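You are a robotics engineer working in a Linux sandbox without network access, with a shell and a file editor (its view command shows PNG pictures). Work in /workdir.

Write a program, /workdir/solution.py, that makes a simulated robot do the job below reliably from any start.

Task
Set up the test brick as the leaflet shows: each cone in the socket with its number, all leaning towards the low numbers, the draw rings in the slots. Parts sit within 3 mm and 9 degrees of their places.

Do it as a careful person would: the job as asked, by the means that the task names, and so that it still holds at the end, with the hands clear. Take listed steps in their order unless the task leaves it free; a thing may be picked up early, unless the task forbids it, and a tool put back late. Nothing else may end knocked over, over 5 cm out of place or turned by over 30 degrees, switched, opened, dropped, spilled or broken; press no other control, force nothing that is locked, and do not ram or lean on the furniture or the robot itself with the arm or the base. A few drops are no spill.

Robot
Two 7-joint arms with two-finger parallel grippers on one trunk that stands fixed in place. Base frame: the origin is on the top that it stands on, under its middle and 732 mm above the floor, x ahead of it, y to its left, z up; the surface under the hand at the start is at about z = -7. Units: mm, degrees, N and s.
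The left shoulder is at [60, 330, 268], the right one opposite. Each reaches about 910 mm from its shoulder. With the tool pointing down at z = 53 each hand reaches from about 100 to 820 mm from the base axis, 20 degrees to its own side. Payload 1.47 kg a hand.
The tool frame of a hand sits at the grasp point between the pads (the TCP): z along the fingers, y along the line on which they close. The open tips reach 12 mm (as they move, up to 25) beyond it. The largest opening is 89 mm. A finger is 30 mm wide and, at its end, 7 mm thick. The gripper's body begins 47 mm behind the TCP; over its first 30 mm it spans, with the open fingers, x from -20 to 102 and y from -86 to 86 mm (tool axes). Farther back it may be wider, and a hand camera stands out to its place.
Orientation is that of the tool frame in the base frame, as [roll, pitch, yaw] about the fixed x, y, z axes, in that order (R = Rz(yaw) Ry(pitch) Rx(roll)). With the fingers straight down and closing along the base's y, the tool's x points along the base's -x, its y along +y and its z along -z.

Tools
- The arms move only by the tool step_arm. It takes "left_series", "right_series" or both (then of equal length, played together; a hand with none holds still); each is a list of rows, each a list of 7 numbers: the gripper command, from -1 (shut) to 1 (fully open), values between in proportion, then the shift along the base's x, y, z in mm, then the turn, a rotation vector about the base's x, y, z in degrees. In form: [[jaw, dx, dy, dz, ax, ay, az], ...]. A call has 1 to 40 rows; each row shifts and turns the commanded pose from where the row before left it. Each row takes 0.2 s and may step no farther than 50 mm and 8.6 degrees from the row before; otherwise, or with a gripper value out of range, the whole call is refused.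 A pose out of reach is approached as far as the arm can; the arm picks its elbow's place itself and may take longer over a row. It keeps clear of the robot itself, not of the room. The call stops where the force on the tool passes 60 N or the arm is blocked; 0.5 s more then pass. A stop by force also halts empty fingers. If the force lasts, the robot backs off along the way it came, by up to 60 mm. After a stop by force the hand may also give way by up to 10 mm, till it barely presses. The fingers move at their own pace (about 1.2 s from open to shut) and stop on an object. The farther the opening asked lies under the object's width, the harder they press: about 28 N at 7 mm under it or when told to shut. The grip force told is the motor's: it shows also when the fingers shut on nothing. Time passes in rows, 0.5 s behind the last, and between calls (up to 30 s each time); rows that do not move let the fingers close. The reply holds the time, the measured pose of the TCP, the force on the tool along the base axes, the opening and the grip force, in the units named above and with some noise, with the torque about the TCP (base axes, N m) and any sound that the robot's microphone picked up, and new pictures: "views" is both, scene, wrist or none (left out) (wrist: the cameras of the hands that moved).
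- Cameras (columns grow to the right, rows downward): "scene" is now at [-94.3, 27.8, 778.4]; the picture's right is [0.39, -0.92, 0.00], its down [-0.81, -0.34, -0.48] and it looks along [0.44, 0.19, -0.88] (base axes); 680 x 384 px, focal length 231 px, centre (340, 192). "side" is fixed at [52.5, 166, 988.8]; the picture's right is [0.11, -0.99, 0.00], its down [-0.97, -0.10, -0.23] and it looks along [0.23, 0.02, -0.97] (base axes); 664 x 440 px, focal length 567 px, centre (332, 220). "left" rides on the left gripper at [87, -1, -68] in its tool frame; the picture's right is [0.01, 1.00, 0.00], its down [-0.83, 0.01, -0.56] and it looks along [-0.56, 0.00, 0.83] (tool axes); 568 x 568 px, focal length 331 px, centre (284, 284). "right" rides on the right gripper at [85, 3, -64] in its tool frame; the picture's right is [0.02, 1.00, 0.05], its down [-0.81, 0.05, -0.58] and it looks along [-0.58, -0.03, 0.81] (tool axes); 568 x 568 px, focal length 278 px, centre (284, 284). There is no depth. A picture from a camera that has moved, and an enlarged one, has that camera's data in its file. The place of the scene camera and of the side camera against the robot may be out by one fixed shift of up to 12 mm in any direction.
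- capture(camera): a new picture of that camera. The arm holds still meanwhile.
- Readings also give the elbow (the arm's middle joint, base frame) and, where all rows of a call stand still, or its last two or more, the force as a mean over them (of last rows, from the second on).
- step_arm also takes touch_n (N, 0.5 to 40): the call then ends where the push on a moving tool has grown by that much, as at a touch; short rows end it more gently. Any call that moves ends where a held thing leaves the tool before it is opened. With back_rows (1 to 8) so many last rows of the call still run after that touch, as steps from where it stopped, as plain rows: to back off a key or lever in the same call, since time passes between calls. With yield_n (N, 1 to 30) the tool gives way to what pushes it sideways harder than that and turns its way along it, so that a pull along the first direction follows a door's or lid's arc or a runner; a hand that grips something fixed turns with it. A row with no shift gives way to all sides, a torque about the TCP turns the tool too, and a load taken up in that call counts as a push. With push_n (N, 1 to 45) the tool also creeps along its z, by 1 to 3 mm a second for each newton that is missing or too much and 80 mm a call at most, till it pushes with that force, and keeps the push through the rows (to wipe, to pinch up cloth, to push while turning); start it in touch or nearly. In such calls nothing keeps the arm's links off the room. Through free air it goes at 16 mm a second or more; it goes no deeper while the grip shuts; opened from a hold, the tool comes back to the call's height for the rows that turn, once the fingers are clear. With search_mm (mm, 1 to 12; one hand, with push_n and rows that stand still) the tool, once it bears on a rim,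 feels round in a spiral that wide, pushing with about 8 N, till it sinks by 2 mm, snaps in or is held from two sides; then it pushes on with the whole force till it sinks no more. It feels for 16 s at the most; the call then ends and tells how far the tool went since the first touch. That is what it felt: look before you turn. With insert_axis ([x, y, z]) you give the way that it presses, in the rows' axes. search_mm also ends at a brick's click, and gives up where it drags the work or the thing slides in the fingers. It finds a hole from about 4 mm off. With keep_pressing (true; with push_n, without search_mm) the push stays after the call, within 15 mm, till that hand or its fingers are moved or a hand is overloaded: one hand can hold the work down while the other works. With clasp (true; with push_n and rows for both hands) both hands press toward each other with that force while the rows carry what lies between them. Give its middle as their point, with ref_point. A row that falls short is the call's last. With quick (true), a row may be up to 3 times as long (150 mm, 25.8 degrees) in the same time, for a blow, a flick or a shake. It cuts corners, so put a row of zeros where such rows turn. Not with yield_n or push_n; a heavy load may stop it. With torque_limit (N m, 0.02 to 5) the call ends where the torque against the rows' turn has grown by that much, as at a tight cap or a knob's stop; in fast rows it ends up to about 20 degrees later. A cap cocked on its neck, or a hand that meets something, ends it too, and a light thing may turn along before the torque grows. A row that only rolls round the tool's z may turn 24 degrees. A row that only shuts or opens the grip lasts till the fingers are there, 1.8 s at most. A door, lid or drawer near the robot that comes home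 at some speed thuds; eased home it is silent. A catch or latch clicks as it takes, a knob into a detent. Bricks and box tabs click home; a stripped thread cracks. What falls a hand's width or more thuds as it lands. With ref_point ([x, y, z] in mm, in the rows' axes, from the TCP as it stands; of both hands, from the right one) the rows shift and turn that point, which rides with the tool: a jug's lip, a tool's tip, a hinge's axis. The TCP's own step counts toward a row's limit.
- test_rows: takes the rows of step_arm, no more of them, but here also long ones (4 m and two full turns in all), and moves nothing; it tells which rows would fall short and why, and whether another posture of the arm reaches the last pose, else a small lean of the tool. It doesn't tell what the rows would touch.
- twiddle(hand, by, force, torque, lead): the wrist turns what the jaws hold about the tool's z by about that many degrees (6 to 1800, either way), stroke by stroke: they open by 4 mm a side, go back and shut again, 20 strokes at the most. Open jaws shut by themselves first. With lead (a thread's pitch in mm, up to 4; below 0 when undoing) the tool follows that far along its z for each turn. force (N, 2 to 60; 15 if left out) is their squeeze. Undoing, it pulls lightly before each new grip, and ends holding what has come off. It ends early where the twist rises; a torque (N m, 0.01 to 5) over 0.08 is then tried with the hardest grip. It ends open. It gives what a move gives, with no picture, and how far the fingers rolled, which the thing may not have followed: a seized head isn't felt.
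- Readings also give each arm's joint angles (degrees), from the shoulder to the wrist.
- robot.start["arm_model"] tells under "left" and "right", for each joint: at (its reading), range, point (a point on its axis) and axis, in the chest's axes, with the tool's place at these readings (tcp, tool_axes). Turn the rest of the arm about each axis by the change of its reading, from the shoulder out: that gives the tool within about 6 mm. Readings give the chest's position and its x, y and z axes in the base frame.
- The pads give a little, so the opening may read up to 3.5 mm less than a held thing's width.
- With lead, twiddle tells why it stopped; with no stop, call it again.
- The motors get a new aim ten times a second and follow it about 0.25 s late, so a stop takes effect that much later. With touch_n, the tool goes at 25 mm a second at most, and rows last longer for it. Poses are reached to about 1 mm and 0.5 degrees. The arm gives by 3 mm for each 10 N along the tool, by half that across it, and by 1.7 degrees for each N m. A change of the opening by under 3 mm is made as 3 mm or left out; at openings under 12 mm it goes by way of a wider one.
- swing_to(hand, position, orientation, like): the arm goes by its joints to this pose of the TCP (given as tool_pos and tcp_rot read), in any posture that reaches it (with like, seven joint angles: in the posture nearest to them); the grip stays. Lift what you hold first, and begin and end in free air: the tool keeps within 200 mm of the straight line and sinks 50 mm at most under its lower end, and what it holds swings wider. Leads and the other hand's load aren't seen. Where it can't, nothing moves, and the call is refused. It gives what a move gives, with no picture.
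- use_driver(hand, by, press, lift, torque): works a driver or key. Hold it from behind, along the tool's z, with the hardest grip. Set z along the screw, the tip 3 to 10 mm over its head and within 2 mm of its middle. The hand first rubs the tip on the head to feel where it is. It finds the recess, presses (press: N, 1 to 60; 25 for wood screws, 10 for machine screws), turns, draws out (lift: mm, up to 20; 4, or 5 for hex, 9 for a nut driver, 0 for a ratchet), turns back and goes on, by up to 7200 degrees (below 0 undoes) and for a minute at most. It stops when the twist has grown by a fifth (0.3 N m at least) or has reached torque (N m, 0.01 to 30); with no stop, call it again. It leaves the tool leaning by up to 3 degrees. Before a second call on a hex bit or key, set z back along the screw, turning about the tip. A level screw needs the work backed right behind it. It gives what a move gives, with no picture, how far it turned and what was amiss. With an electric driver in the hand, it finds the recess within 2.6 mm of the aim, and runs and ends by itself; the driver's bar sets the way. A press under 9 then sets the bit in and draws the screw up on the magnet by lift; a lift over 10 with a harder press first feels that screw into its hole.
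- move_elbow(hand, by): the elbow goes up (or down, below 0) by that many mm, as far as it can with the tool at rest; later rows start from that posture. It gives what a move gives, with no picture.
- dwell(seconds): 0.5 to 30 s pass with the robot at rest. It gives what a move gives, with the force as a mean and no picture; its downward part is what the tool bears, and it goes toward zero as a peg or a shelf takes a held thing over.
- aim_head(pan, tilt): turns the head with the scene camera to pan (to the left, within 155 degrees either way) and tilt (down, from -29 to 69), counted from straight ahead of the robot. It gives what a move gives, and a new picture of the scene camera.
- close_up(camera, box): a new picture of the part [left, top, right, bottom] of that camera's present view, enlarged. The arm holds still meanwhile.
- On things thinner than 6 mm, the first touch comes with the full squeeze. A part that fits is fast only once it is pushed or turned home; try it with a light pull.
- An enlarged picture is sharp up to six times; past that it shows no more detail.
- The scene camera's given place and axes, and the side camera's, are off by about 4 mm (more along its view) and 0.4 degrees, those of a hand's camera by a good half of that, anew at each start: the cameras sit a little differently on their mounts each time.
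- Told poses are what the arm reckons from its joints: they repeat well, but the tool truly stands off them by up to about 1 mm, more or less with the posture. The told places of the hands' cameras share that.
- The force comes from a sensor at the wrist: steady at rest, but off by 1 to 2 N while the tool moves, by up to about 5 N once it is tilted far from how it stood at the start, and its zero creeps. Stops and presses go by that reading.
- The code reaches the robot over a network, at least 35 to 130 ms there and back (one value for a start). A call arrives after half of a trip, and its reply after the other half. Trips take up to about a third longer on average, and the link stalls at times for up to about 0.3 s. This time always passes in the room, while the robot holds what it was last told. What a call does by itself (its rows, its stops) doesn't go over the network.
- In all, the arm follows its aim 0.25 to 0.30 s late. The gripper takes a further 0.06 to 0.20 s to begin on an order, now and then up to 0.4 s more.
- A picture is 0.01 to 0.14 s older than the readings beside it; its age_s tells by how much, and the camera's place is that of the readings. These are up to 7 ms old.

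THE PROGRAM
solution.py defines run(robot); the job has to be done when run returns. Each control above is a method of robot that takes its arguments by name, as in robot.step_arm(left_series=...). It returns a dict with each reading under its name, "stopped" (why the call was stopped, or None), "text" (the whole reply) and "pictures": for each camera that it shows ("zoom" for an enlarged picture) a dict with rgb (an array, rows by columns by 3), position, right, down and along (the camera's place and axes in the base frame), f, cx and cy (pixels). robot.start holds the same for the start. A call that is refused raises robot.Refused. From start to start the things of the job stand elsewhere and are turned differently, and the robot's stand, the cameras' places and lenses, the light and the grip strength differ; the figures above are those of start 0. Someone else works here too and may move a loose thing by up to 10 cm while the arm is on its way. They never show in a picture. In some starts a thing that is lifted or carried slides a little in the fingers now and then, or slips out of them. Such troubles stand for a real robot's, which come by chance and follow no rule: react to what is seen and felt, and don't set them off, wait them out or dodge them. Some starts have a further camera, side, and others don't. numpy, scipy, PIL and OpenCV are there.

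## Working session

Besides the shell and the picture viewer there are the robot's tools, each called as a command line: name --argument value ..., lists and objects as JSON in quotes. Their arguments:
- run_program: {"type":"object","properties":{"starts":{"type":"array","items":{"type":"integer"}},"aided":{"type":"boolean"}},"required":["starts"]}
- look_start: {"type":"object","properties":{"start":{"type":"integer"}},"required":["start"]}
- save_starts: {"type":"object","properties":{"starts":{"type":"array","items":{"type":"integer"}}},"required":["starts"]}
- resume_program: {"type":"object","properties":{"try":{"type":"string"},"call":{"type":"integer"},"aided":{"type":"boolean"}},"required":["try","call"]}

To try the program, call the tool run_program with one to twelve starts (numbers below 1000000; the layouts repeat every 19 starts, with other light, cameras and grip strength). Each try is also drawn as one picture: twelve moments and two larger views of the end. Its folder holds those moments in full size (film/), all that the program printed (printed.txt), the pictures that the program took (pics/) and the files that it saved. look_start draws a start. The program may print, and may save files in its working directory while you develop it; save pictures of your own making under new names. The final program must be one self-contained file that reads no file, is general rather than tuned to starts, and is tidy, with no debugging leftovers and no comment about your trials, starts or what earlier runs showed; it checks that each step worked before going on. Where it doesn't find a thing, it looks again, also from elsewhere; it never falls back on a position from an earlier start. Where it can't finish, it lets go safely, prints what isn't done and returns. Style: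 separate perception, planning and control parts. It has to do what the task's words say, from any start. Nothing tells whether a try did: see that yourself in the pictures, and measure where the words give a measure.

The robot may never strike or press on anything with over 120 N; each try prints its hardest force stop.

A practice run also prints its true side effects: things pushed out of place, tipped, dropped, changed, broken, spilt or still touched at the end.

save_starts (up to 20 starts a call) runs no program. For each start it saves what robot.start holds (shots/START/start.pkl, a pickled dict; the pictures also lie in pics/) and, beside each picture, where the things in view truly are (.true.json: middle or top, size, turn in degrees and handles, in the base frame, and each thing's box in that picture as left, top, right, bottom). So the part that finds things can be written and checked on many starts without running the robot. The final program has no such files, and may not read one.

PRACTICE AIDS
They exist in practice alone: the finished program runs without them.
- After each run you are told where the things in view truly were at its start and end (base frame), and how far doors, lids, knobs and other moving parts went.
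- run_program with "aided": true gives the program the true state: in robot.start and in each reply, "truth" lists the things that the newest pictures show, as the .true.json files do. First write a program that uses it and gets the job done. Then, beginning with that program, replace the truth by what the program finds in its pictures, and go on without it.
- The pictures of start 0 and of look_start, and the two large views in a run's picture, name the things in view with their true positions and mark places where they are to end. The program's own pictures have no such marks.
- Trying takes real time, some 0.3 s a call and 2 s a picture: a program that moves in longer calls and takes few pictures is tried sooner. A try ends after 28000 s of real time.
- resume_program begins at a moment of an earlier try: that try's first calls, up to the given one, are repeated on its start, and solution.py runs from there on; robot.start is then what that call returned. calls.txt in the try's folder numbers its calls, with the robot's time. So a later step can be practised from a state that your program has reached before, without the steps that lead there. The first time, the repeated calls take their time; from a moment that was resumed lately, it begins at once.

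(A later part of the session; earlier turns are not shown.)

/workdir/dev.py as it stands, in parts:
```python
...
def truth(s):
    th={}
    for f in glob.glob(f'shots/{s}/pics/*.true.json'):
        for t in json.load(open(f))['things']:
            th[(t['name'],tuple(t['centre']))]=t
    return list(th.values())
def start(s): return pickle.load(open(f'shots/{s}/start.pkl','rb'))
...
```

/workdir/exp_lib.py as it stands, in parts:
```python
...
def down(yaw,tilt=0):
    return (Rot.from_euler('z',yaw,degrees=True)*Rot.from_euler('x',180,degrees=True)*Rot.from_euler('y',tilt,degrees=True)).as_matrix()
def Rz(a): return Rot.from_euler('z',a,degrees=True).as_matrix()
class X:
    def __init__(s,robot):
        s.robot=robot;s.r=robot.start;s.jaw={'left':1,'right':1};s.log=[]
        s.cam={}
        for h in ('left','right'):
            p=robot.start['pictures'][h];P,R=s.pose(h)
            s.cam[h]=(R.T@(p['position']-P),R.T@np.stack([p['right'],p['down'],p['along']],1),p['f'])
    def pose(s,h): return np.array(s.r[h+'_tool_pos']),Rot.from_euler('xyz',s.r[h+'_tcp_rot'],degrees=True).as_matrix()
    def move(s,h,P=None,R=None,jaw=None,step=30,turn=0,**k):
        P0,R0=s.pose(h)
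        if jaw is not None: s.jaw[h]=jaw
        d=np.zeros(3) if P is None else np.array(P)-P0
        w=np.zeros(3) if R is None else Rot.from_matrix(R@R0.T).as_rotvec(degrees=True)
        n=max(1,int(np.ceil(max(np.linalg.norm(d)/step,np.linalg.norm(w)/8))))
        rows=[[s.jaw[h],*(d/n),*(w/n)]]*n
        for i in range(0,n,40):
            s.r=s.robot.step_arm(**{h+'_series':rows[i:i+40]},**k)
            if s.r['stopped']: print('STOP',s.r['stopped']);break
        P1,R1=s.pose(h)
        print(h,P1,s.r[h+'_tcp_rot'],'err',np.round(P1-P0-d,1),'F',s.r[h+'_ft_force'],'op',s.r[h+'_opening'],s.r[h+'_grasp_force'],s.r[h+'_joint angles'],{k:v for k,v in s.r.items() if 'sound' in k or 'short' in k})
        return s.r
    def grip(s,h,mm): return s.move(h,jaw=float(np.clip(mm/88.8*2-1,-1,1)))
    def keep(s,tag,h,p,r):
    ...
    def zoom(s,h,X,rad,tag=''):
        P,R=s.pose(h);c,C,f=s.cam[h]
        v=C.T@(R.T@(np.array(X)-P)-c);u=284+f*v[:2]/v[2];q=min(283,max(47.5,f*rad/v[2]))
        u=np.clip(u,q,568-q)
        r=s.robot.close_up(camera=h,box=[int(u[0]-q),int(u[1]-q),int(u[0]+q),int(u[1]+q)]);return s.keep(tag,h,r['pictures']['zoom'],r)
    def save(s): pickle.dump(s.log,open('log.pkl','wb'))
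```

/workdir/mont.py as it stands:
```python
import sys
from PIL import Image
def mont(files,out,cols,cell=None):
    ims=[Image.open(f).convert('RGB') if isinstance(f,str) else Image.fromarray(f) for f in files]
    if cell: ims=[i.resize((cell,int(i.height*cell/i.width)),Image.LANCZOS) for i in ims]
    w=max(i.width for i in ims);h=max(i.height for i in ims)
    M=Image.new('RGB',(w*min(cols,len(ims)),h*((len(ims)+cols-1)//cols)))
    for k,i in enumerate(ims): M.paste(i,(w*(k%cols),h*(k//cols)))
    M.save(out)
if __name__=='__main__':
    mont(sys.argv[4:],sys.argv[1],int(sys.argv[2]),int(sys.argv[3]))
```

View /workdir/v/m.png

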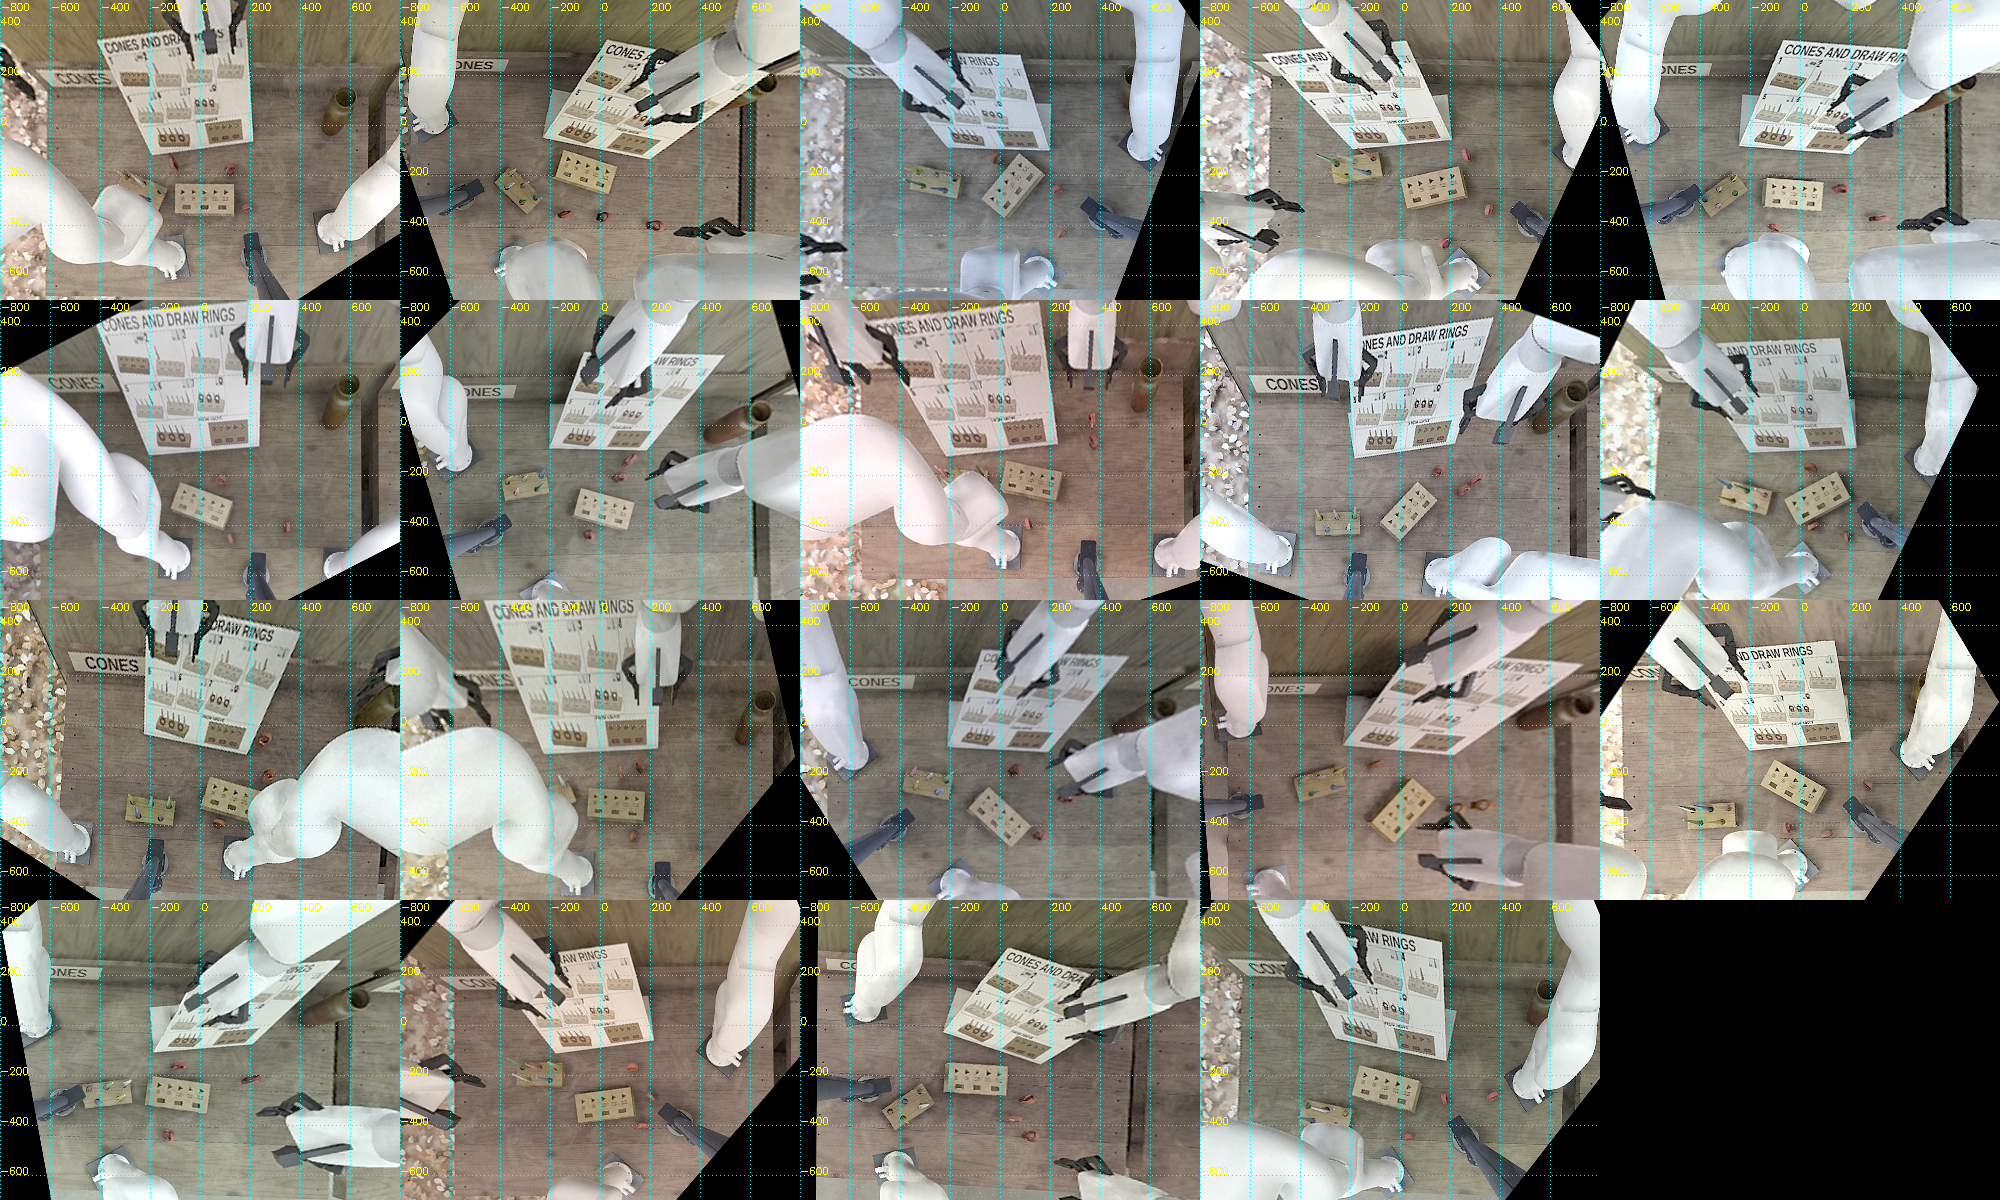

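```bash
mkdir -p /workdir/src; cd /workdir; cat > src/a_geometry.py <<'EOF'
"""Sets five firing cones and three draw rings into a test brick.

Units are mm, degrees and N; poses are 4 x 4 matrices in the base frame.
The parts of this file: geometry, models, perception, planning, control, the job.
"""
import itertools

import cv2
import numpy as np
from scipy.optimize import linear_sum_assignment
from scipy.spatial import ConvexHull
from scipy.spatial.transform import Rotation

# ======================================================================================
# Geometry
# ======================================================================================

X, Y, Z = np.eye(3)


def unit(v):
    v = np.asarray(v, float)
    return v / np.maximum(np.linalg.norm(v, axis=-1, keepdims=True), 1e-12)


def length(v):
    return float(np.linalg.norm(v))


def make_pose(axes, origin=(0, 0, 0)):
    pose = np.eye(4)
    pose[:3, :3] = axes
    pose[:3, 3] = origin
    return pose


def shift(v):
    return make_pose(np.eye(3), v)


def turn(rotvec):
    return make_pose(cv2.Rodrigues(np.radians(np.asarray(rotvec, float)))[0])


def scaling(factor):
    return np.diag([factor, factor, factor, 1.0])


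def upright(origin, yaw):
    return shift(origin) @ turn(Z * yaw)


def apply(pose, points):
    return np.asarray(points, float) @ pose[:3, :3].T + pose[:3, 3]


def inverse(pose):
    return np.linalg.inv(pose)


def heading(v):
    return float(np.degrees(np.arctan2(v[1], v[0])))


def wrap(angle):
    return (angle + 180.0) % 360.0 - 180.0


def angle_between(a, b):
    return float(np.degrees(np.arccos(np.clip(unit(a) @ unit(b), -1, 1))))


def difference(a, b):
    """The shift and the rotation vector, in base axes, that lead from pose a to pose b."""
    spin = Rotation.from_matrix(b[:3, :3] @ a[:3, :3].T).as_rotvec(degrees=True)
    return b[:3, 3] - a[:3, 3], spin


def gap(a, b):
    """Distance and angle between two poses."""
    return tuple(length(d) for d in difference(a, b))


def nudged(pose, x, frame=None):
    """The pose shifted by x[:3] and turned by x[3:6] in a frame (base axes at its origin)."""
    frame = shift(pose[:3, 3]) if frame is None else frame
    return frame @ shift(x[:3]) @ turn(x[3:6]) @ inverse(frame) @ pose


def circle(radius, count, first=0.0):
    angles = np.radians(first + np.arange(count) * 360.0 / count)
    return radius * np.stack([np.cos(angles), np.sin(angles), 0 * angles], 1)


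def rectangle(width, depth):
    return np.array([[-1, -1, 0], [1, -1, 0], [1, 1, 0], [-1, 1, 0]]) * [width / 2, depth / 2, 0]


class Solid:
    """A convex body: its corners, its faces (normal . p <= offset) and its edges."""

    def __init__(self, corners):
        self.corners = np.asarray(corners, float)
        hull = ConvexHull(self.corners)
        planes, face_of = np.unique(np.round(hull.equations, 6) + 0.0, axis=0, return_inverse=True)
        self.normals, self.offsets = planes[:, :3], -planes[:, 3]
        self.edges = []
        for i, (simplex, neighbours) in enumerate(zip(hull.simplices, hull.neighbors)):
            for k, j in enumerate(neighbours):
                first, second = self.normals[face_of[i]], self.normals[face_of[j]]
                if i < j and first @ second < 0.99999:
                    self.edges.append((*self.corners[np.delete(simplex, k)], first, second))

    @staticmethod
    def box(x, y, z):
        return Solid(list(itertools.product(x, y, z)))

    def distance(self, points):
        """A lower bound of each point's distance; negative inside."""
        return (points @ self.normals.T - self.offsets).max(-1)

    def entry(self, eye, points, grow):
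        """Where each ray from the eye enters the body (1 is at the point); inf if it misses."""
        room = self.offsets + grow - self.normals @ eye
        rate = (points - eye) @ self.normals.T
        rate[np.abs(rate) < 1e-9] = 1e-9
        crossing = room / rate
        enter = np.where(rate < 0, crossing, 0.0).max(1).clip(0)
        leave = np.where(rate > 0, crossing, np.inf).min(1)
        return np.where(enter < leave, enter, np.inf)


class Shape:
    """A body of convex solids, with points along all lines that may show in a picture.

    `rims` are further closed lines, as (corners, normal of the face they lie on); they run
    anticlockwise about that normal and bound a hole or a dark print.
    """

    def __init__(self, solids, rims=(), spacing=1.0):
        self.solids = solids
        self.corners = np.vstack([s.corners for s in solids])
        self.middle = (self.corners.min(0) + self.corners.max(0)) / 2
        lines = [(a, b, m, n, unit(m + n)) for s in solids for a, b, m, n in s.edges]
        edge_count = len(lines)
        for corners, normal in rims:
            for a, b in zip(corners, np.roll(corners, -1, 0)):
                lines.append((a, b, normal, normal, unit(np.cross(normal, b - a))))
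        rows, on_rim = [], []
        for index, (a, b, m, n, out) in enumerate(lines):
            count = max(1, round(length(b - a) / spacing))
            for t in (np.arange(count) + 0.5) / count:
                rows.append((a + t * (b - a), unit(b - a), m, n, out))
                on_rim.append(index >= edge_count)
        self.points, self.along, self.face_a, self.face_b, self.out = np.array(rows).swapaxes(0, 1)
        self.on_rim = np.array(on_rim)
        self.sharp = self.on_rim | ((self.face_a * self.face_b).sum(1) < 0.6)

    def lines_seen(self, eye):
        """Indices of the points that show from the eye, and which of them are on the outline."""
        sight = eye - self.points
        a, b = (sight * self.face_a).sum(1) > 0, (sight * self.face_b).sum(1) > 0
        index = np.flatnonzero((a != b) | (a & self.sharp))
        points = self.points[index]
        first = np.min([s.entry(eye, points, -0.05) for s in self.solids], 0)
        joined = np.sum([s.distance(points) < 0.05 for s in self.solids], 0) > 1
        shows = self.on_rim[index] | ((first > 1) & ~joined)
        return index[shows], ((a != b)[index] & np.isinf(first))[shows]
EOF
cat > src/b_models.py <<'EOF'


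# ======================================================================================
# Models. The kit's sizes are nominal; one common scale factor is measured at each start.
# ======================================================================================

BRICK_SIZE = (228.0, 113.5, 32.0)
SOCKETS = [np.array([42.0 * k, 26.0, 0.0]) for k in range(-2, 3)]
SLOTS = [np.array([70.0 * k, -33.0, 0.0]) for k in range(-1, 2)]
SOCKET_DEPTH, SLOT_DEPTH, CHAMFER, PLAY = 10.0, 10.0, 1.2, 0.45

HOLDER_SIZE = (189.0, 95.5, 18.0)
HOLES = [np.array([x, y, 0.0]) for x, y in
         ((-72, 26), (0, 26), (72, 26), (-44, -26), (44, -26))]
HOLE_RADIUS, HOLE_DEPTH = 11.7, 10.0

CONE_HEIGHT, CONE_FOOT, CONE_LEAN = 74.5, 10.0, 9.0
CONE_RADIUS, CONE_TIP_RADIUS = 10.4, 3.2

RING_RADIUS, RING_BORE, RING_WIDTH, RING_AXLE = 22.0, 15.0, 16.0, 34.0
RING_FOOT = (30.0, 20.0)


def brick_shape():
    """Origin in the middle of the top; the numbers rise along x."""
    x, y, z = BRICK_SIZE
    body = Solid.box((-x / 2, x / 2), (-y / 2, y / 2), (-z, 0))
    socket = circle(CONE_RADIUS + 2 * PLAY, 3) - CHAMFER * Z
    slot = rectangle(RING_FOOT[0] + 2 * PLAY, RING_WIDTH + 2 * PLAY) - CHAMFER * Z
    return Shape([body], [(socket + p, Z) for p in SOCKETS] + [(slot + p, Z) for p in SLOTS], 2.5)


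def holder_shape():
    """Origin in the middle of the top."""
    x, y, z = HOLDER_SIZE
    body = Solid.box((-x / 2, x / 2), (-y / 2, y / 2), (-z, 0))
    return Shape([body], [(circle(HOLE_RADIUS, 24) + p, Z) for p in HOLES], 3.0)


def cone_section(height):
    rise = np.clip((height - CONE_FOOT) / (CONE_HEIGHT - CONE_FOOT), 0, 1)
    radius = CONE_RADIUS + rise * (CONE_TIP_RADIUS - CONE_RADIUS)
    return circle(radius, 3) + [-CONE_LEAN * rise, 0, height]


def cone_shape():
    """Origin in the middle of the sole; the cone leans towards -x."""
    sole, waist, tip = (cone_section(h) for h in (0, CONE_FOOT, CONE_HEIGHT))
    return Shape([Solid(np.vstack([sole, waist])), Solid(np.vstack([waist, tip]))], spacing=0.8)


def ring_shape(bevel=1.5):
    """Origin in the middle of the sole; the ring's axis lies along y."""
    def hoop(radius, y):
        return circle(radius, 36)[:, [0, 2, 1]] + [0, y, RING_AXLE]

    half = RING_WIDTH / 2
    disc = Solid(np.vstack([hoop(RING_RADIUS - bevel, -half), hoop(RING_RADIUS, bevel - half),
                            hoop(RING_RADIUS, half - bevel), hoop(RING_RADIUS - bevel, half)]))
    foot = Solid.box((-RING_FOOT[0] / 2, RING_FOOT[0] / 2), (-half, half), (0, RING_FOOT[1]))
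    bores = [(hoop(RING_BORE, -half), -Y), (hoop(RING_BORE, half)[::-1], Y)]
    return Shape([disc, foot], bores, 1.2)


BRICK, HOLDER, CONE, RING = brick_shape(), holder_shape(), cone_shape(), ring_shape()
EOF
cat > src/c_vision.py <<'EOF'


# ======================================================================================
# Perception: pictures, and fitting models to them
# ======================================================================================

OPPONENT = np.array([[1 / 3, 1 / 3, 1 / 3], [1, -1, 0], [0.5, 0.5, -1]], np.float32)


def blur(image, sigma):
    return cv2.GaussianBlur(image, (0, 0), sigma)


def sample(image, pixels):
    """Values at sub-pixel places, given as an array of rows by columns by 2."""
    pixels = np.clip(pixels - 0.5, -1e4, 1e4).astype(np.float32)
    return cv2.remap(image, pixels, None, cv2.INTER_LINEAR, borderMode=cv2.BORDER_REPLICATE)


def tone(rgb):
    """Log brightness, red against green and yellow against blue; shade leaves the last two."""
    return np.log(np.asarray(rgb, np.float32) + 6) @ OPPONENT.T


class View:
    """A picture with its camera. `cover` lists the (solid, pose) pairs that may hide things."""

    def __init__(self, picture, correction=np.eye(4), cover=()):
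        self.rgb = np.asarray(picture["rgb"], np.float32)
        axes = np.stack([picture[k] for k in ("right", "down", "along")], 1)
        self.pose = make_pose(Rotation.from_matrix(axes).as_matrix(), picture["position"])
        self.pose = self.pose @ correction
        self.eye = self.pose[:3, 3]
        self.f = picture["f"]
        self.centre = np.array([picture["cx"], picture["cy"]])
        self.size = np.array(self.rgb.shape[1::-1])
        self.cover = list(cover)
        self.contrast = blur(self.rgb @ OPPONENT.T, 0.8)
        self.tones = tone(blur(self.rgb, 1.0))

    def pixels(self, local):
        """Pixels of points in the camera's own axes."""
        return self.centre + self.f * local[..., :2] / np.maximum(local[..., 2:], 1.0)

    def project(self, points):
        return self.pixels(apply(inverse(self.pose), points))

    def rays(self, pixels):
        flat = (np.asarray(pixels, float) - self.centre) / self.f
        return np.concatenate([flat, np.ones_like(flat[..., :1])], -1) @ self.pose[:3, :3].T

    def on_plane(self, pixels, point, normal=Z):
        rays = self.rays(pixels)
        return self.eye + rays * (((point - self.eye) @ normal) / (rays @ normal))[..., None]

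    def contains(self, pixels, border=2):
        return np.all((pixels > border) & (pixels < self.size - border), -1)

    def hidden(self, points, grow=1.0):
        out = np.zeros(len(points), bool)
        for solid, pose in self.cover:
            back = inverse(pose)
            out |= solid.entry(apply(back, self.eye), apply(back, points), grow) < 1
        return out

    def mm_per_pixel(self, point):
        return max(apply(inverse(self.pose), point)[2], 1.0) / self.f

    def silhouette(self, solids, shrink=1):
        """A mask of (solid, pose) pairs, in a picture that many times smaller."""
        mask = np.zeros(tuple(self.size[::-1] // shrink), np.uint8)
        for solid, pose in solids:
            corners = np.clip(self.project(apply(pose, solid.corners)) / shrink - 0.5, -2e4, 2e4)
            cv2.fillConvexPoly(mask, cv2.convexHull((corners * 16).astype(np.int32)), 1, shift=4)
        return mask

    def tone_at(self, points):
        return np.median(sample(self.tones, self.project(points)[None])[0], 0)

    def likeness(self, colour):
        """For each pixel, from 0 to 1, how much it looks like a surface of this tone."""
        off = self.tones - colour
        spread = 0.08 + 0.17 * length(colour[1:])
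        too_dark = np.clip(-off[..., 0] - 0.45, 0, None) / 0.25
        return np.exp(-0.5 * ((off[..., 1:] ** 2).sum(-1) / spread ** 2 + too_dark ** 2))


class Sighting:
    """A shape in a view. With a likeness map it is a coloured part, else a light, holed one."""

    def __init__(self, view, shape, likeness=None):
        self.view, self.shape, self.likeness = view, shape, likeness

    def find_edges(self, pose, reach):
        """Looks for the shape's lines within `reach` mm of where this pose puts them."""
        view, shape = self.view, self.shape
        index, outline = shape.lines_seen(apply(inverse(pose), view.eye))
        world = apply(pose, shape.points[index])
        pixels = view.project(world)
        keep = view.contains(pixels, 3) & ~view.hidden(world)
        self.step = view.mm_per_pixel(np.median(world[keep], 0)) if keep.any() else 1.0
        span = int(np.clip(np.ceil(reach / self.step), 2, 60))
        if self.likeness is not None and span > 6:
            keep &= outline
        index, outline, pixels = index[keep], outline[keep], pixels[keep]
        self.points, self.outline, self.on_rim = shape.points[index], outline, shape.on_rim[index]
        self.found, self.normals, self.weights = pixels, pixels * 0, np.zeros(len(index))
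        if not len(index):
            return
        along, out = (view.project(apply(pose, self.points + 0.1 * d[index])) - pixels
                      for d in (shape.along, shape.out))
        along = unit(along)
        normals = along[:, ::-1] * [1, -1]
        normals *= np.where((normals * out).sum(1) < 0, -1, 1)[:, None]
        offsets = np.arange(-span - 3, span + 4)
        probe = pixels[:, None] + offsets[:, None] * normals[:, None]
        profile = np.mean([sample(view.contrast, probe + k * along[:, None])
                           for k in (-1.5, 0, 1.5)], 0)
        slope = (profile[:, 2:] - profile[:, :-2]) / 2
        strength = np.linalg.norm(slope, axis=2)
        left, mid, right = strength[:, 1:-3], strength[:, 2:-2], strength[:, 3:-1]
        if self.likeness is None:
            fits = np.where(slope[:, 2:-2, 0] < 0, 1.0, np.where(self.on_rim, 0.0, 0.4)[:, None])
        else:
            like = sample(self.likeness, probe)
            fits = np.where(outline[:, None], np.clip(like[:, :-6] - like[:, 6:], 0.03, 1), 0.5)
        score = np.sqrt(mid) * fits * np.exp(-0.5 * (offsets[3:-3] / span) ** 2)
        score *= (mid >= left) & (mid >= right)
        pick = np.arange(len(index)), score.argmax(1)
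        a, b, c = left[pick], mid[pick], right[pick]
        fine = np.clip(0.5 * (a - c) / np.minimum(a - 2 * b + c, -1e-6), -0.5, 0.5)
        self.found = pixels + (offsets[3:-3][pick[1]] + fine)[:, None] * normals
        self.normals = normals
        self.weights = ((score[pick] > 0) * np.clip((b - 0.7) / 2.5, 0, 1)
                        * np.clip(fits[pick] * 3, 0.25, 1))

    def misses(self, pose):
        """How far, in pixels, the lines at this pose lie from the edges found."""
        return ((self.view.project(apply(pose, self.points)) - self.found) * self.normals).sum(1)

    def support(self, pose, chosen=None):
        """The share of the outline, or of the chosen points, that lies on an edge."""
        chosen = self.outline if chosen is None else chosen
        close = np.abs(self.misses(pose)) < max(1.2, 0.3 / self.step)
        return float((close & (self.weights > 0.3))[chosen].sum() / max(chosen.sum(), 25))


def fit_edges(sightings, poses_of, spread, reaches):
    """Finds the numbers x for which poses_of(x) lays each sighting's shape on its edges.

    `spread` tells how far each number may plausibly be from zero; `reaches` are the
    narrowing search widths in mm. Returns x and its standard errors.
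    """
    spread = np.asarray(spread, float)
    free = np.flatnonzero(spread > 0)
    x = np.zeros(len(spread))
    prior = np.diag(spread[free] ** -2.0)
    normal = prior

    def misses(values):
        return np.concatenate([s.misses(p) for s, p in zip(sightings, poses_of(values))])

    for reach in reaches:
        for sighting, pose in zip(sightings, poses_of(x)):
            sighting.find_edges(pose, reach)
        weights = np.concatenate([s.weights for s in sightings])
        width = np.concatenate([np.full(len(s.weights), max(0.7, 0.3 * reach / s.step))
                                for s in sightings])
        now = misses(x)
        steps = np.eye(len(x))[free] * 1e-4
        slopes = np.stack([(misses(x + step) - now) / 1e-4 for step in steps], 1)
        for _ in range(5):
            now = misses(x)
            trust = weights / (1 + (now / width) ** 2) ** 2 / (3 * width) ** 2
            normal = slopes.T @ (slopes * trust[:, None]) + prior
            x[free] -= np.linalg.solve(normal, slopes.T @ (trust * now) + prior @ x[free])
    errors = np.zeros(len(x))
    errors[free] = np.sqrt(np.diag(np.linalg.inv(normal)))
    return x, errors
EOF
cat > build.sh <<'EOF'
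cd /workdir; cat src/[a-z]_*.py > lib.py
EOF
cat >> dev.py <<'EOF'
def draw(s,pose,im=None,k=1):
    import lib
    im=np.ascontiguousarray(s.view.rgb.astype(np.uint8)) if im is None else im
    if k>1 and im.shape[1]==s.view.size[0]: im=cv2.resize(im,None,fx=k,fy=k,interpolation=cv2.INTER_CUBIC)
    if not len(s.points): return im
    m=s.misses(pose);q=s.view.project(lib.apply(pose,s.points))*k
    for (u,v),e,w in zip(q,m,s.weights):
        cv2.circle(im,(int(u),int(v)),1,(0,255,0) if abs(e)<max(1.2,.3/s.step) and w>.3 else (255,0,255),-1)
    return im
np.set_printoptions(precision=2,suppress=True,linewidth=170)
EOF
sh build.sh; cat > t2.py <<'EOF'
from dev import *
import lib
from lib import *
L=pickle.load(open('runs/003_start0/log.pkl','rb'))
S=[Sighting(View(p),BRICK) for p in L[26:38]]
B=upright([256,150,25],-100)
def poses(x):
    b=nudged(B,x[:6])@scaling(1+x[6])
    c=shift(x[7:10])@turn(x[10:13])
    return [s.view.pose@inverse(c)@inverse(s.view.pose)@b for s in S]
x,e=fit_edges(S,poses,[5,5,5,0,0,3,.03,2,2,3,.3,.3,.3],[4,3,2,1,.6,.4,.4])
print(x,x[6],e,[round(s.support(p,s.outline|s.on_rim),2) for s,p in zip(S,poses(x))])
C=shift(x[7:10])@turn(x[10:13]);sc=1+x[6];b=nudged(B,x[:6])
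pickle.dump((C,sc,b),open('cal0.pkl','wb'))
# per-view free fit, report the per-line offset in mm
for i in (0,3,4,5,6,7,8,9):
    s=Sighting(View(L[26+i],C),BRICK)
    f=lambda y:[nudged(b,y)@scaling(sc)]
    y,e=fit_edges([s],f,[2,2,2,.2,.2,1],[1,.6,.4,.6])
    P=f(y)[0]
    w=np.array([apply(inverse(P),s.view.on_plane(q,apply(P,p),P[:3,2])) for q,p in zip(s.found,s.points)])-s.points
    p=s.points;o=[]
    def m(sel,k): 
        sel=sel&(s.weights>.3);return np.median(w[sel,k]) if sel.sum()>2 else np.nan
    top=~s.on_rim&(p[:,2]>-.01)
    print(i,y,'out x',np.array([m(top&(abs(p[:,0]-a)<.01),0) for a in(-114,114)]),'y',np.array([m(top&(abs(p[:,1]-a)<.01),1) for a in(-56.75,56.75)]))
    print('   sock back',np.array([m(s.on_rim&(abs(p[:,0]-(a[0]-5.65))<.01)&(p[:,1]>0),0) for a in SOCKETS]),'up/low',np.array([m(s.on_rim&(p[:,1]>26)&(abs((p[:,0]+21)%42-21+5.65)>.01),1),m(s.on_rim&(p[:,1]<26)&(p[:,1]>0)&(abs((p[:,0]+21)%42-21+5.65)>.01),1)]),'slot x',np.array([m(s.on_rim&(abs(p[:,0]-a[0]-k*15.45)<.01),0) for a in SLOTS for k in(-1,1)]),'y',np.array([m(s.on_rim&(abs(p[:,1]+33-k*8.45)<.01),1) for k in(-1,1)]))
EOF
python3 t2.py
```

```text
[ 0.02  0.51  1.83  0.    0.   -0.19 -0.    2.36  0.42 -0.15  0.15 -0.07 -0.14] -0.0031606167882831937 [0.06 0.13 2.22 0.   0.   0.29 0.   0.47 1.23 1.84 0.03 0.17 0.24] [0.82, 0.72, 1.0, 0.81, 0.63, 1.0, 0.78, 0.26, 1.0, 0.77, 0.43, 1.0]
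0 [ 0.01 -0.05  0.17  0.01 -0.05  0.02] out x [-0.03  0.03] y [-0.64 -0.04]
   sock back [-1.52   nan -1.82   nan   nan] up/low [-1.01  0.52] slot x [ 0.47  0.16  0.34 -0.   -0.63 -0.57] y [0.05 0.13]
3 [-0.04  0.08  0.07  0.01  0.02 -0.  ] out x [ 0.01 -0.  ] y [-0.03 -0.01]
   sock back [ nan 0.62  nan  nan  nan] up/low [-1.12  0.46] slot x [ 0.5   0.28  0.13 -0.19 -0.41 -0.5 ] y [0.22 0.03]
4 [ 0.14  0.56  0.01  0.    0.   -0.03] out x [nan nan] y [nan -0.]
   sock back [nan nan nan nan nan] up/low [ nan 0.06] slot x [nan nan nan nan nan nan] y [nan nan]
5 [ 0.04  0.04  0.4   0.   -0.   -0.01] out x [nan nan] y [-0.03   nan]
   sock back [nan nan nan nan nan] up/low [nan nan] slot x [  nan   nan  0.1  -0.08   nan   nan] y [0.11 0.01]
6 [-0.15 -0.1  -0.    0.05 -0.01 -0.01] out x [ 0.01 -0.06] y [-0.06  0.03]
   sock back [  nan   nan   nan   nan -2.28] up/low [-1.    0.12] slot x [ 0.49  0.17 -0.07 -0.22 -0.36 -0.6 ] y [0.25 0.  ]
7 [-0.31 -1.07 -0.08  0.    0.01 -0.11] out x [nan nan] y [  nan -0.03]
   sock back [nan nan nan nan nan] up/low [0.03 0.01] slot x [nan nan nan nan nan nan] y [nan nan]
8 [-0.01  0.05  0.27  0.01  0.01  0.07] out x [nan nan] y [-0.06   nan]
   sock back [nan nan nan nan nan] up/low [nan nan] slot x [  nan   nan  0.06 -0.16   nan   nan] y [0.09 0.01]
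9 [-0.01 -0.04 -0.07  0.03  0.05 -0.  ] out x [0.   0.05] y [-0.04  0.06]
   sock back [nan nan nan nan nan] up/low [-1.01 -0.57] slot x [ 0.61  0.06  0.15 -0.1  -0.26 -0.09] y [ 0.27 -0.01]
```

```bash
cd /workdir; sed -i 's/np.array(\[42.0 \* k, 26.0, 0.0\])/np.array([41.8 * k - 1.6, 26.0, 0.0])/; s/np.array(\[70.0 \* k, -33.0, 0.0\])/np.array([69.6 * k, -32.9, 0.0])/' src/b_models.py; sed -i 's/p\[:,1\]+33-k/p[:,1]+32.9-k/; s/abs((p\[:,0\]+21)%42-21+5.65)>.01/abs((p[:,0]+1.6+20.9)%41.8-20.9+5.65)>.01/g' t2.py; sh build.sh; python3 t2.py
cat > t3.py <<'EOF'
from dev import *
import lib
from lib import *
from scipy.optimize import least_squares
L=pickle.load(open('runs/003_start0/log.pkl','rb'))
C,sc,b=pickle.load(open('cal0.pkl','rb'))
cones=[t for t in truth(0) if t['name']=='firing cone']
T0=[t for t in L[0]['truth'] if t['name']=='firing cone']
ims=[]
for i,t in enumerate(T0):
    c=np.array(t['centre']);P=upright([c[0],c[1],b[2,3]-24],t['yaw'])
    V=[View(L[k*6+1+i],C) for k in range(4)]
    S=[Sighting(v,CONE,v.likeness(v.tone_at(apply(P,[[0,0,20],[0,0,30],[0,0,25]])))) for v in V]
    best=None
    for dy in (0,90,180,270):
        f=lambda x:[nudged(P@turn(Z*dy),x[:6])@scaling(sc)]*4
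        x,e=fit_edges(S,f,[3,3,3,0,0,10],[4,3,2,1,.6,.4,.4])
        su=[s.support(f(x)[0]) for s in S]
        if best is None or sum(su)>best[0]: best=(sum(su),dy,x,su,[draw(s,f(x)[0]) for s in S])
    print(i,best[1:4]);ims+=best[4]
mont(ims[:12],'v/m.png',4,480)
EOF
python3 t3.py
```

```text
[ 0.05  0.67  1.91  0.    0.   -0.18 -0.    2.45  0.51 -0.19  0.16 -0.06 -0.13] -0.003223288820177634 [0.05 0.13 2.21 0.   0.   0.29 0.   0.47 1.23 1.83 0.03 0.17 0.24] [0.94, 0.67, 1.0, 0.96, 0.85, 1.0, 0.91, 1.0, 1.0, 0.9, 0.96, 0.88]
0 [-0.06 -0.01  0.22 -0.03 -0.07 -0.  ] out x [0.03 0.05] y [-0.57 -0.01]
   sock back [-0.25 -1.28 -0.17 -0.79 -0.68] up/low [-0.18 -0.08] slot x [ 0.1  -0.1   0.43  0.07 -0.13 -0.08] y [0.04 0.13]
3 [-0.03  0.17  0.02 -0.05  0.02 -0.02] out x [0.03 0.07] y [-0.    0.03]
   sock back [-0.18 -0.23 -0.2  -0.51 -0.52] up/low [-0.33 -0.07] slot x [ 0.15 -0.01  0.33 -0.04  0.14  0.01] y [ 0.15 -0.01]
4 [-0.15  0.39  0.29  0.   -0.01 -0.02] out x [nan nan] y [ nan 0.02]
   sock back [ nan  nan 0.01  nan  nan] up/low [-0.04 -0.  ] slot x [nan nan nan nan nan nan] y [nan nan]
5 [ 0.05 -0.05  0.05  0.   -0.   -0.02] out x [nan nan] y [-0.02   nan]
   sock back [nan nan nan nan nan] up/low [nan nan] slot x [  nan   nan  0.06 -0.05   nan   nan] y [ 0.06 -0.  ]
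6 [-0.08 -0.12 -0.07  0.01  0.01 -0.02] out x [0.12 0.01] y [-0.04  0.09]
   sock back [-0.13 -0.56 -0.36 -0.29 -0.19] up/low [-0.26 -0.63] slot x [ 0.28 -0.06  0.07 -0.06  0.13 -0.07] y [ 0.15 -0.05]
7 [-0.13  0.2   0.05  0.01 -0.01  0.03] out x [nan nan] y [ nan 0.04]
   sock back [  nan   nan  0.03 -0.12   nan] up/low [-0.04 -0.01] slot x [nan nan nan nan nan nan] y [nan nan]
8 [-0.08 -0.22 -0.08  0.01  0.    0.04] out x [nan nan] y [-0.03   nan]
   sock back [nan nan nan nan nan] up/low [nan nan] slot x [  nan   nan  0.07 -0.09   nan   nan] y [ 0.05 -0.  ]
9 [-0.03 -0.19 -0.16 -0.02  0.1   0.01] out x [0.03 0.12] y [-0.02  0.08]
   sock back [-0.15 -0.16 -0.24 -0.33 -0.18] up/low [-0.32 -0.14] slot x [ 0.26 -0.23  0.25 -0.01  0.17  0.23] y [ 0.15 -0.09]
0 (0, array([ 0.11,  0.26,  1.22,  0.  ,  0.  , -0.23]), [0.08968609865470852, 0.7839195979899497, 0.8870292887029289, 0.8055555555555556])
1 (0, array([0.81, 0.2 , 1.38, 0.  , 0.  , 0.15]), [0.8789237668161435, 0.8715596330275229, 0.5025380710659898, 0.1589958158995816])
2 (0, array([-0.17,  0.51,  1.18,  0.  ,  0.  , -0.45]), [0.9377777777777778, 0.8311111111111111, 0.7175925925925926, 0.7907949790794979])
3 (0, array([ 0.46, -0.22,  0.25,  0.  ,  0.  ,  0.25]), [0.921161825726141, 0.9262672811059908, 0.29333333333333333, 0.8177777777777778])
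4 (0, array([ 0.43, -0.09,  1.46,  0.  ,  0.  , -0.25]), [0.7777777777777778, 0.8547717842323651, 0.9036697247706422, 0.908256880733945])
```

View /workdir/v/m.png

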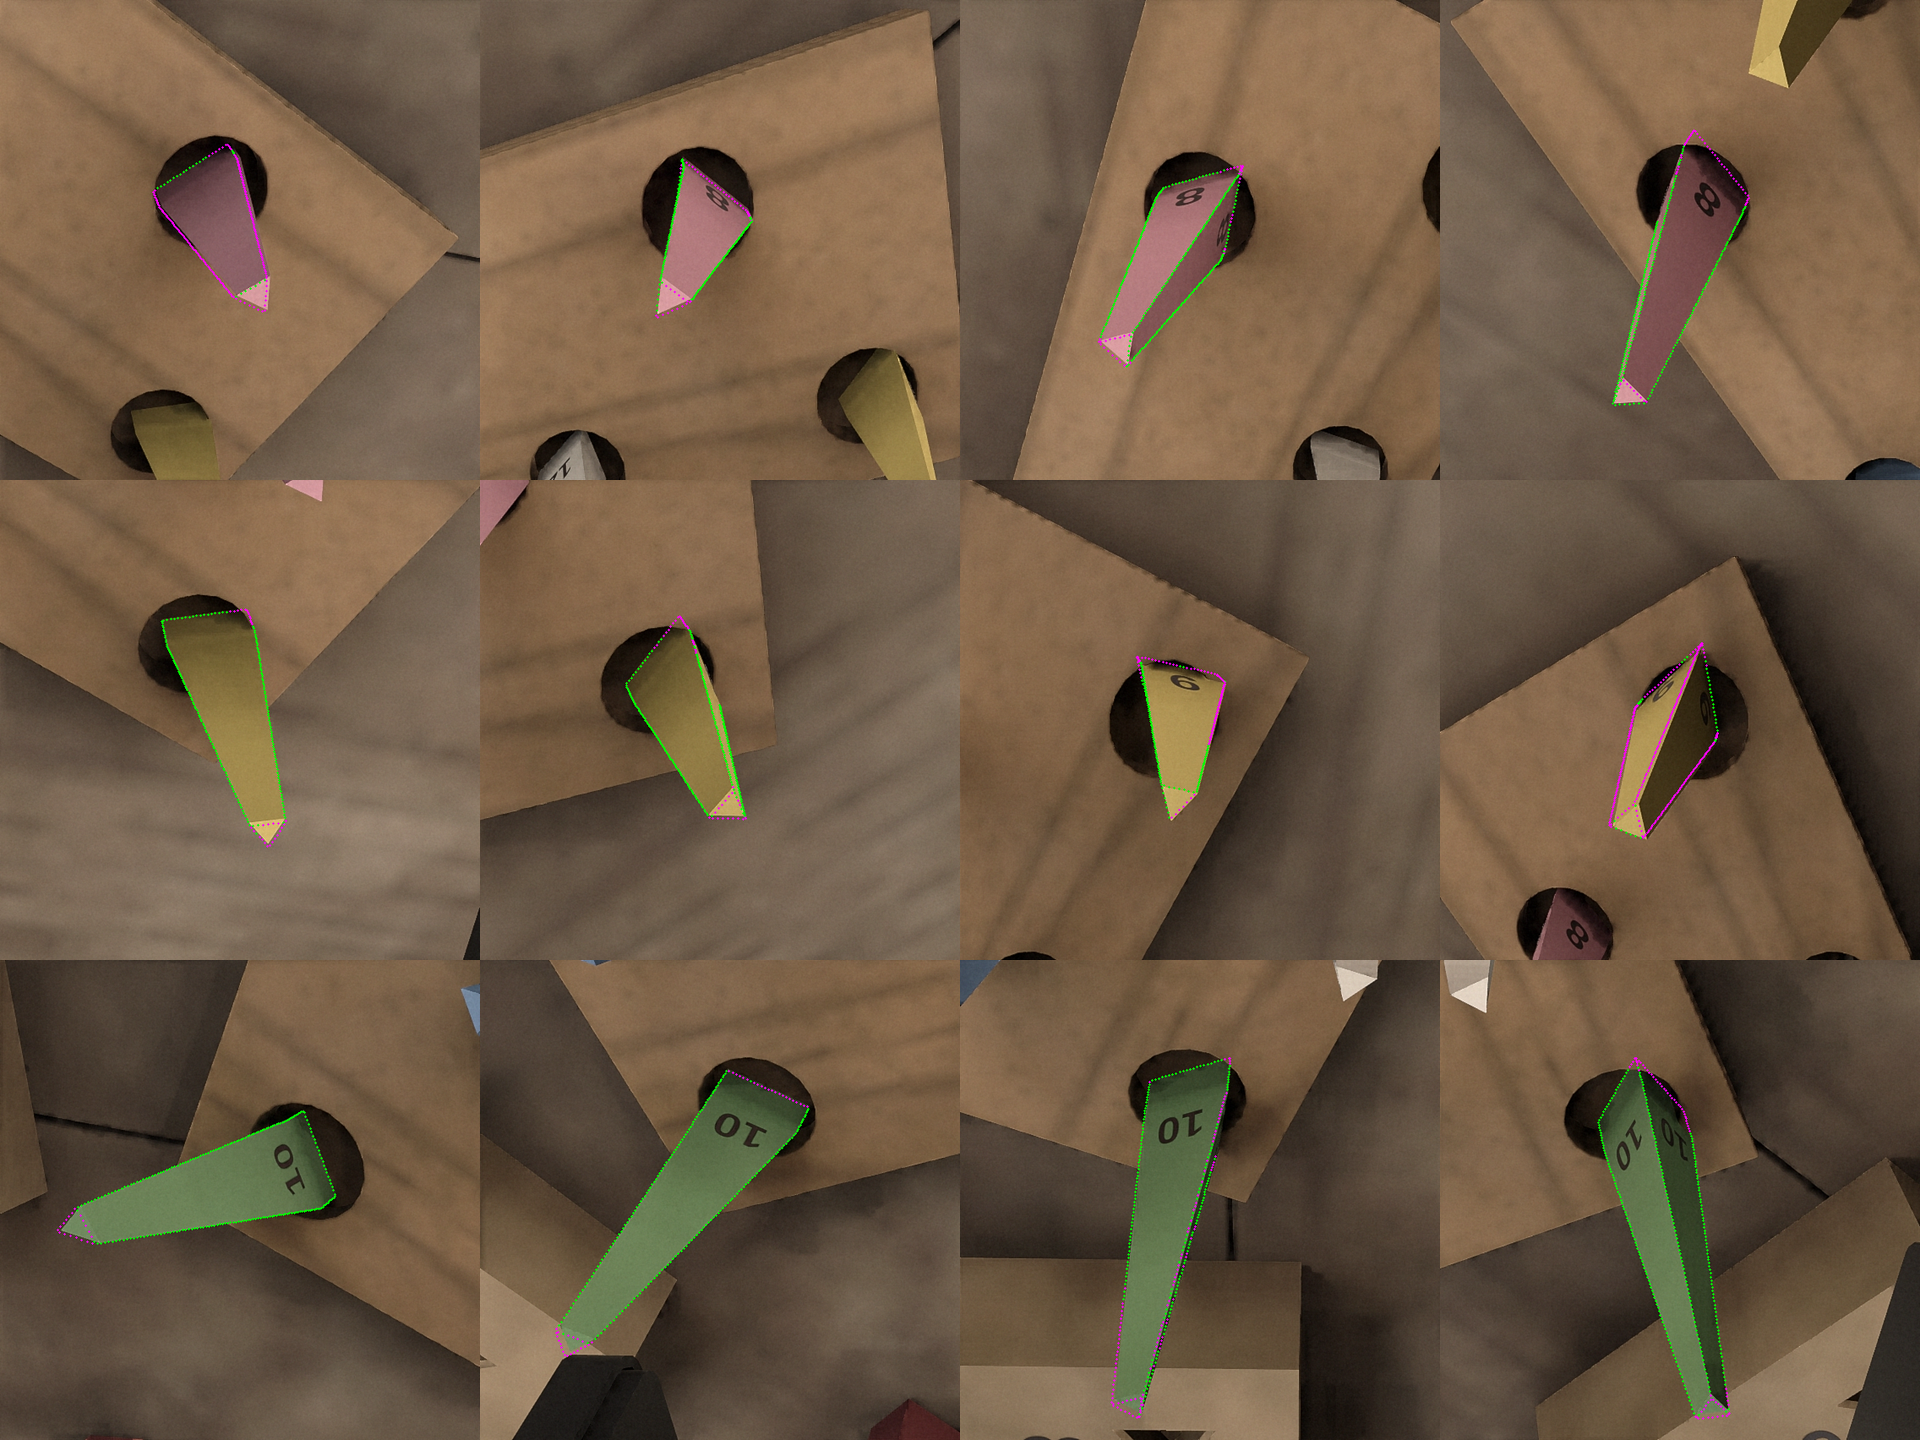

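```bash
cd /workdir; python3 - <<'EOF'
s=open('exp_lib.py').read()
s=s.replace("class X:","class E:").replace("s.cam={}","s.cam={};s.cmd={h:s.pose(h) for h in ('left','right')}")
s=s.replace("        P0,R0=s.pose(h)\n        if jaw","        P0,R0=s.cmd[h]\n        s.cmd[h]=(P0 if P is None else np.array(P,float),R0 if R is None else R)\n        if jaw")
s=s.replace("print('STOP',s.r['stopped']);break","print('STOP',s.r['stopped']);s.cmd[h]=s.pose(h);break")
s=s.replace("    def grip(","    def to(s,h,T,**k): return s.move(h,T[:3,3],T[:3,:3],**k)\n    def grip(").replace(",s.r[h+'_joint angles']","")
open('exp_lib.py','w').write(s)
EOF
cat lib.py exp_lib.py > solution.py; cat >> solution.py <<'EOF'
def grasp(face,flip,pitch,hc,blend):
    a,b=cone_section(hc),cone_section(hc+10)
    i,j=(face+1)%3,(face+2)%3
    h=unit(a[j]-a[i]);f=b[i]-a[i];f=unit(f-h*(f@h));e=b[face]-a[face];e=unit(e-h*(e@h))
    m=unit(f*(1-blend)+e*blend);y=np.cross(h,m)*flip
    c=a[face]+y*(((a[i]-a[face])@y)/2)
    T=make_pose(np.stack([np.cross(y,-m),y,-m],1),c)@turn(Y*pitch)
    return T@shift([0,0,-25])
def run(robot):
    x=E(robot)
    try:
        T=robot.start['truth']
        cones=[t for t in T if t['name']=='firing cone']
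        x.move('right',[330,-100,330]); x.move('right',[300,-60,230],down(250)); x.move('right',[300,20,215],down(265,-56))
        x.move('left',[360,400,200],down(100))
        for n,(i,face,pitch,hc,blend) in enumerate([(0,0,0,40,.5),(1,0,0,40,0),(2,1,0,30,0),(3,0,35,35,0),(4,2,-25,35,0),(5,0,0,0,0)]):
            if i<5:
                t=cones[i];c=np.array(t['centre']);P=upright([c[0],c[1],1],t['yaw'])
                G=min([P@grasp(face,fl,pitch,hc,blend) for fl in(1,-1)],key=lambda G:abs(wrap(heading(G[:3,0])-75)))
            else:
                P=upright([411,247,-7],-5);G=P@make_pose(down(180),[0,0,50])
            H=inverse(G)@P
            x.to('left',shift([0,0,110])@G,jaw=32/44.4-1)
            x.to('left',G,step=20); x.zoom('left',apply(P,[0,0,30]),45,f'pre{n}');x.log[-1]['H']=H
            x.grip('left',0)
            x.zoom('left',apply(P,[0,0,30]),45,f'shut{n}');x.log[-1]['H']=H
            x.to('left',shift([0,0,30])@G,step=10);x.to('left',shift([0,0,130])@G)
            for k,yaw in enumerate((0,45,90,135) if n in(0,5) else (90,)):
                Q=upright([300,170,150],heading(P[:3,0])-heading(G[:3,0])+yaw)
                x.to('left',Q@inverse(H))
                p=x.zoom('right',apply(Q,[0,0,37]),50,f'side{n}');p['H']=H
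                print('   truth',[ (u['centre'],u['yaw'],u['tilt']) for u in p['truth'] if u['centre'][2]>140],'want',apply(Q,[0,0,37]),heading(Q[:3,0]))
            x.zoom('left',apply(Q,[0,0,30]),45,f'own{n}');x.log[-1]['H']=H
            x.to('left',shift([0,0,130])@G);x.to('left',shift([0,0,20])@G)
            r=x.to('left',shift([0,0,-3])@G,step=2,touch_n=3)
            if n==0: print(r['text'])
            x.grip('left',32);x.to('left',shift([0,0,110])@G)
    finally: x.save()
EOF
```

```text
(no output)
```

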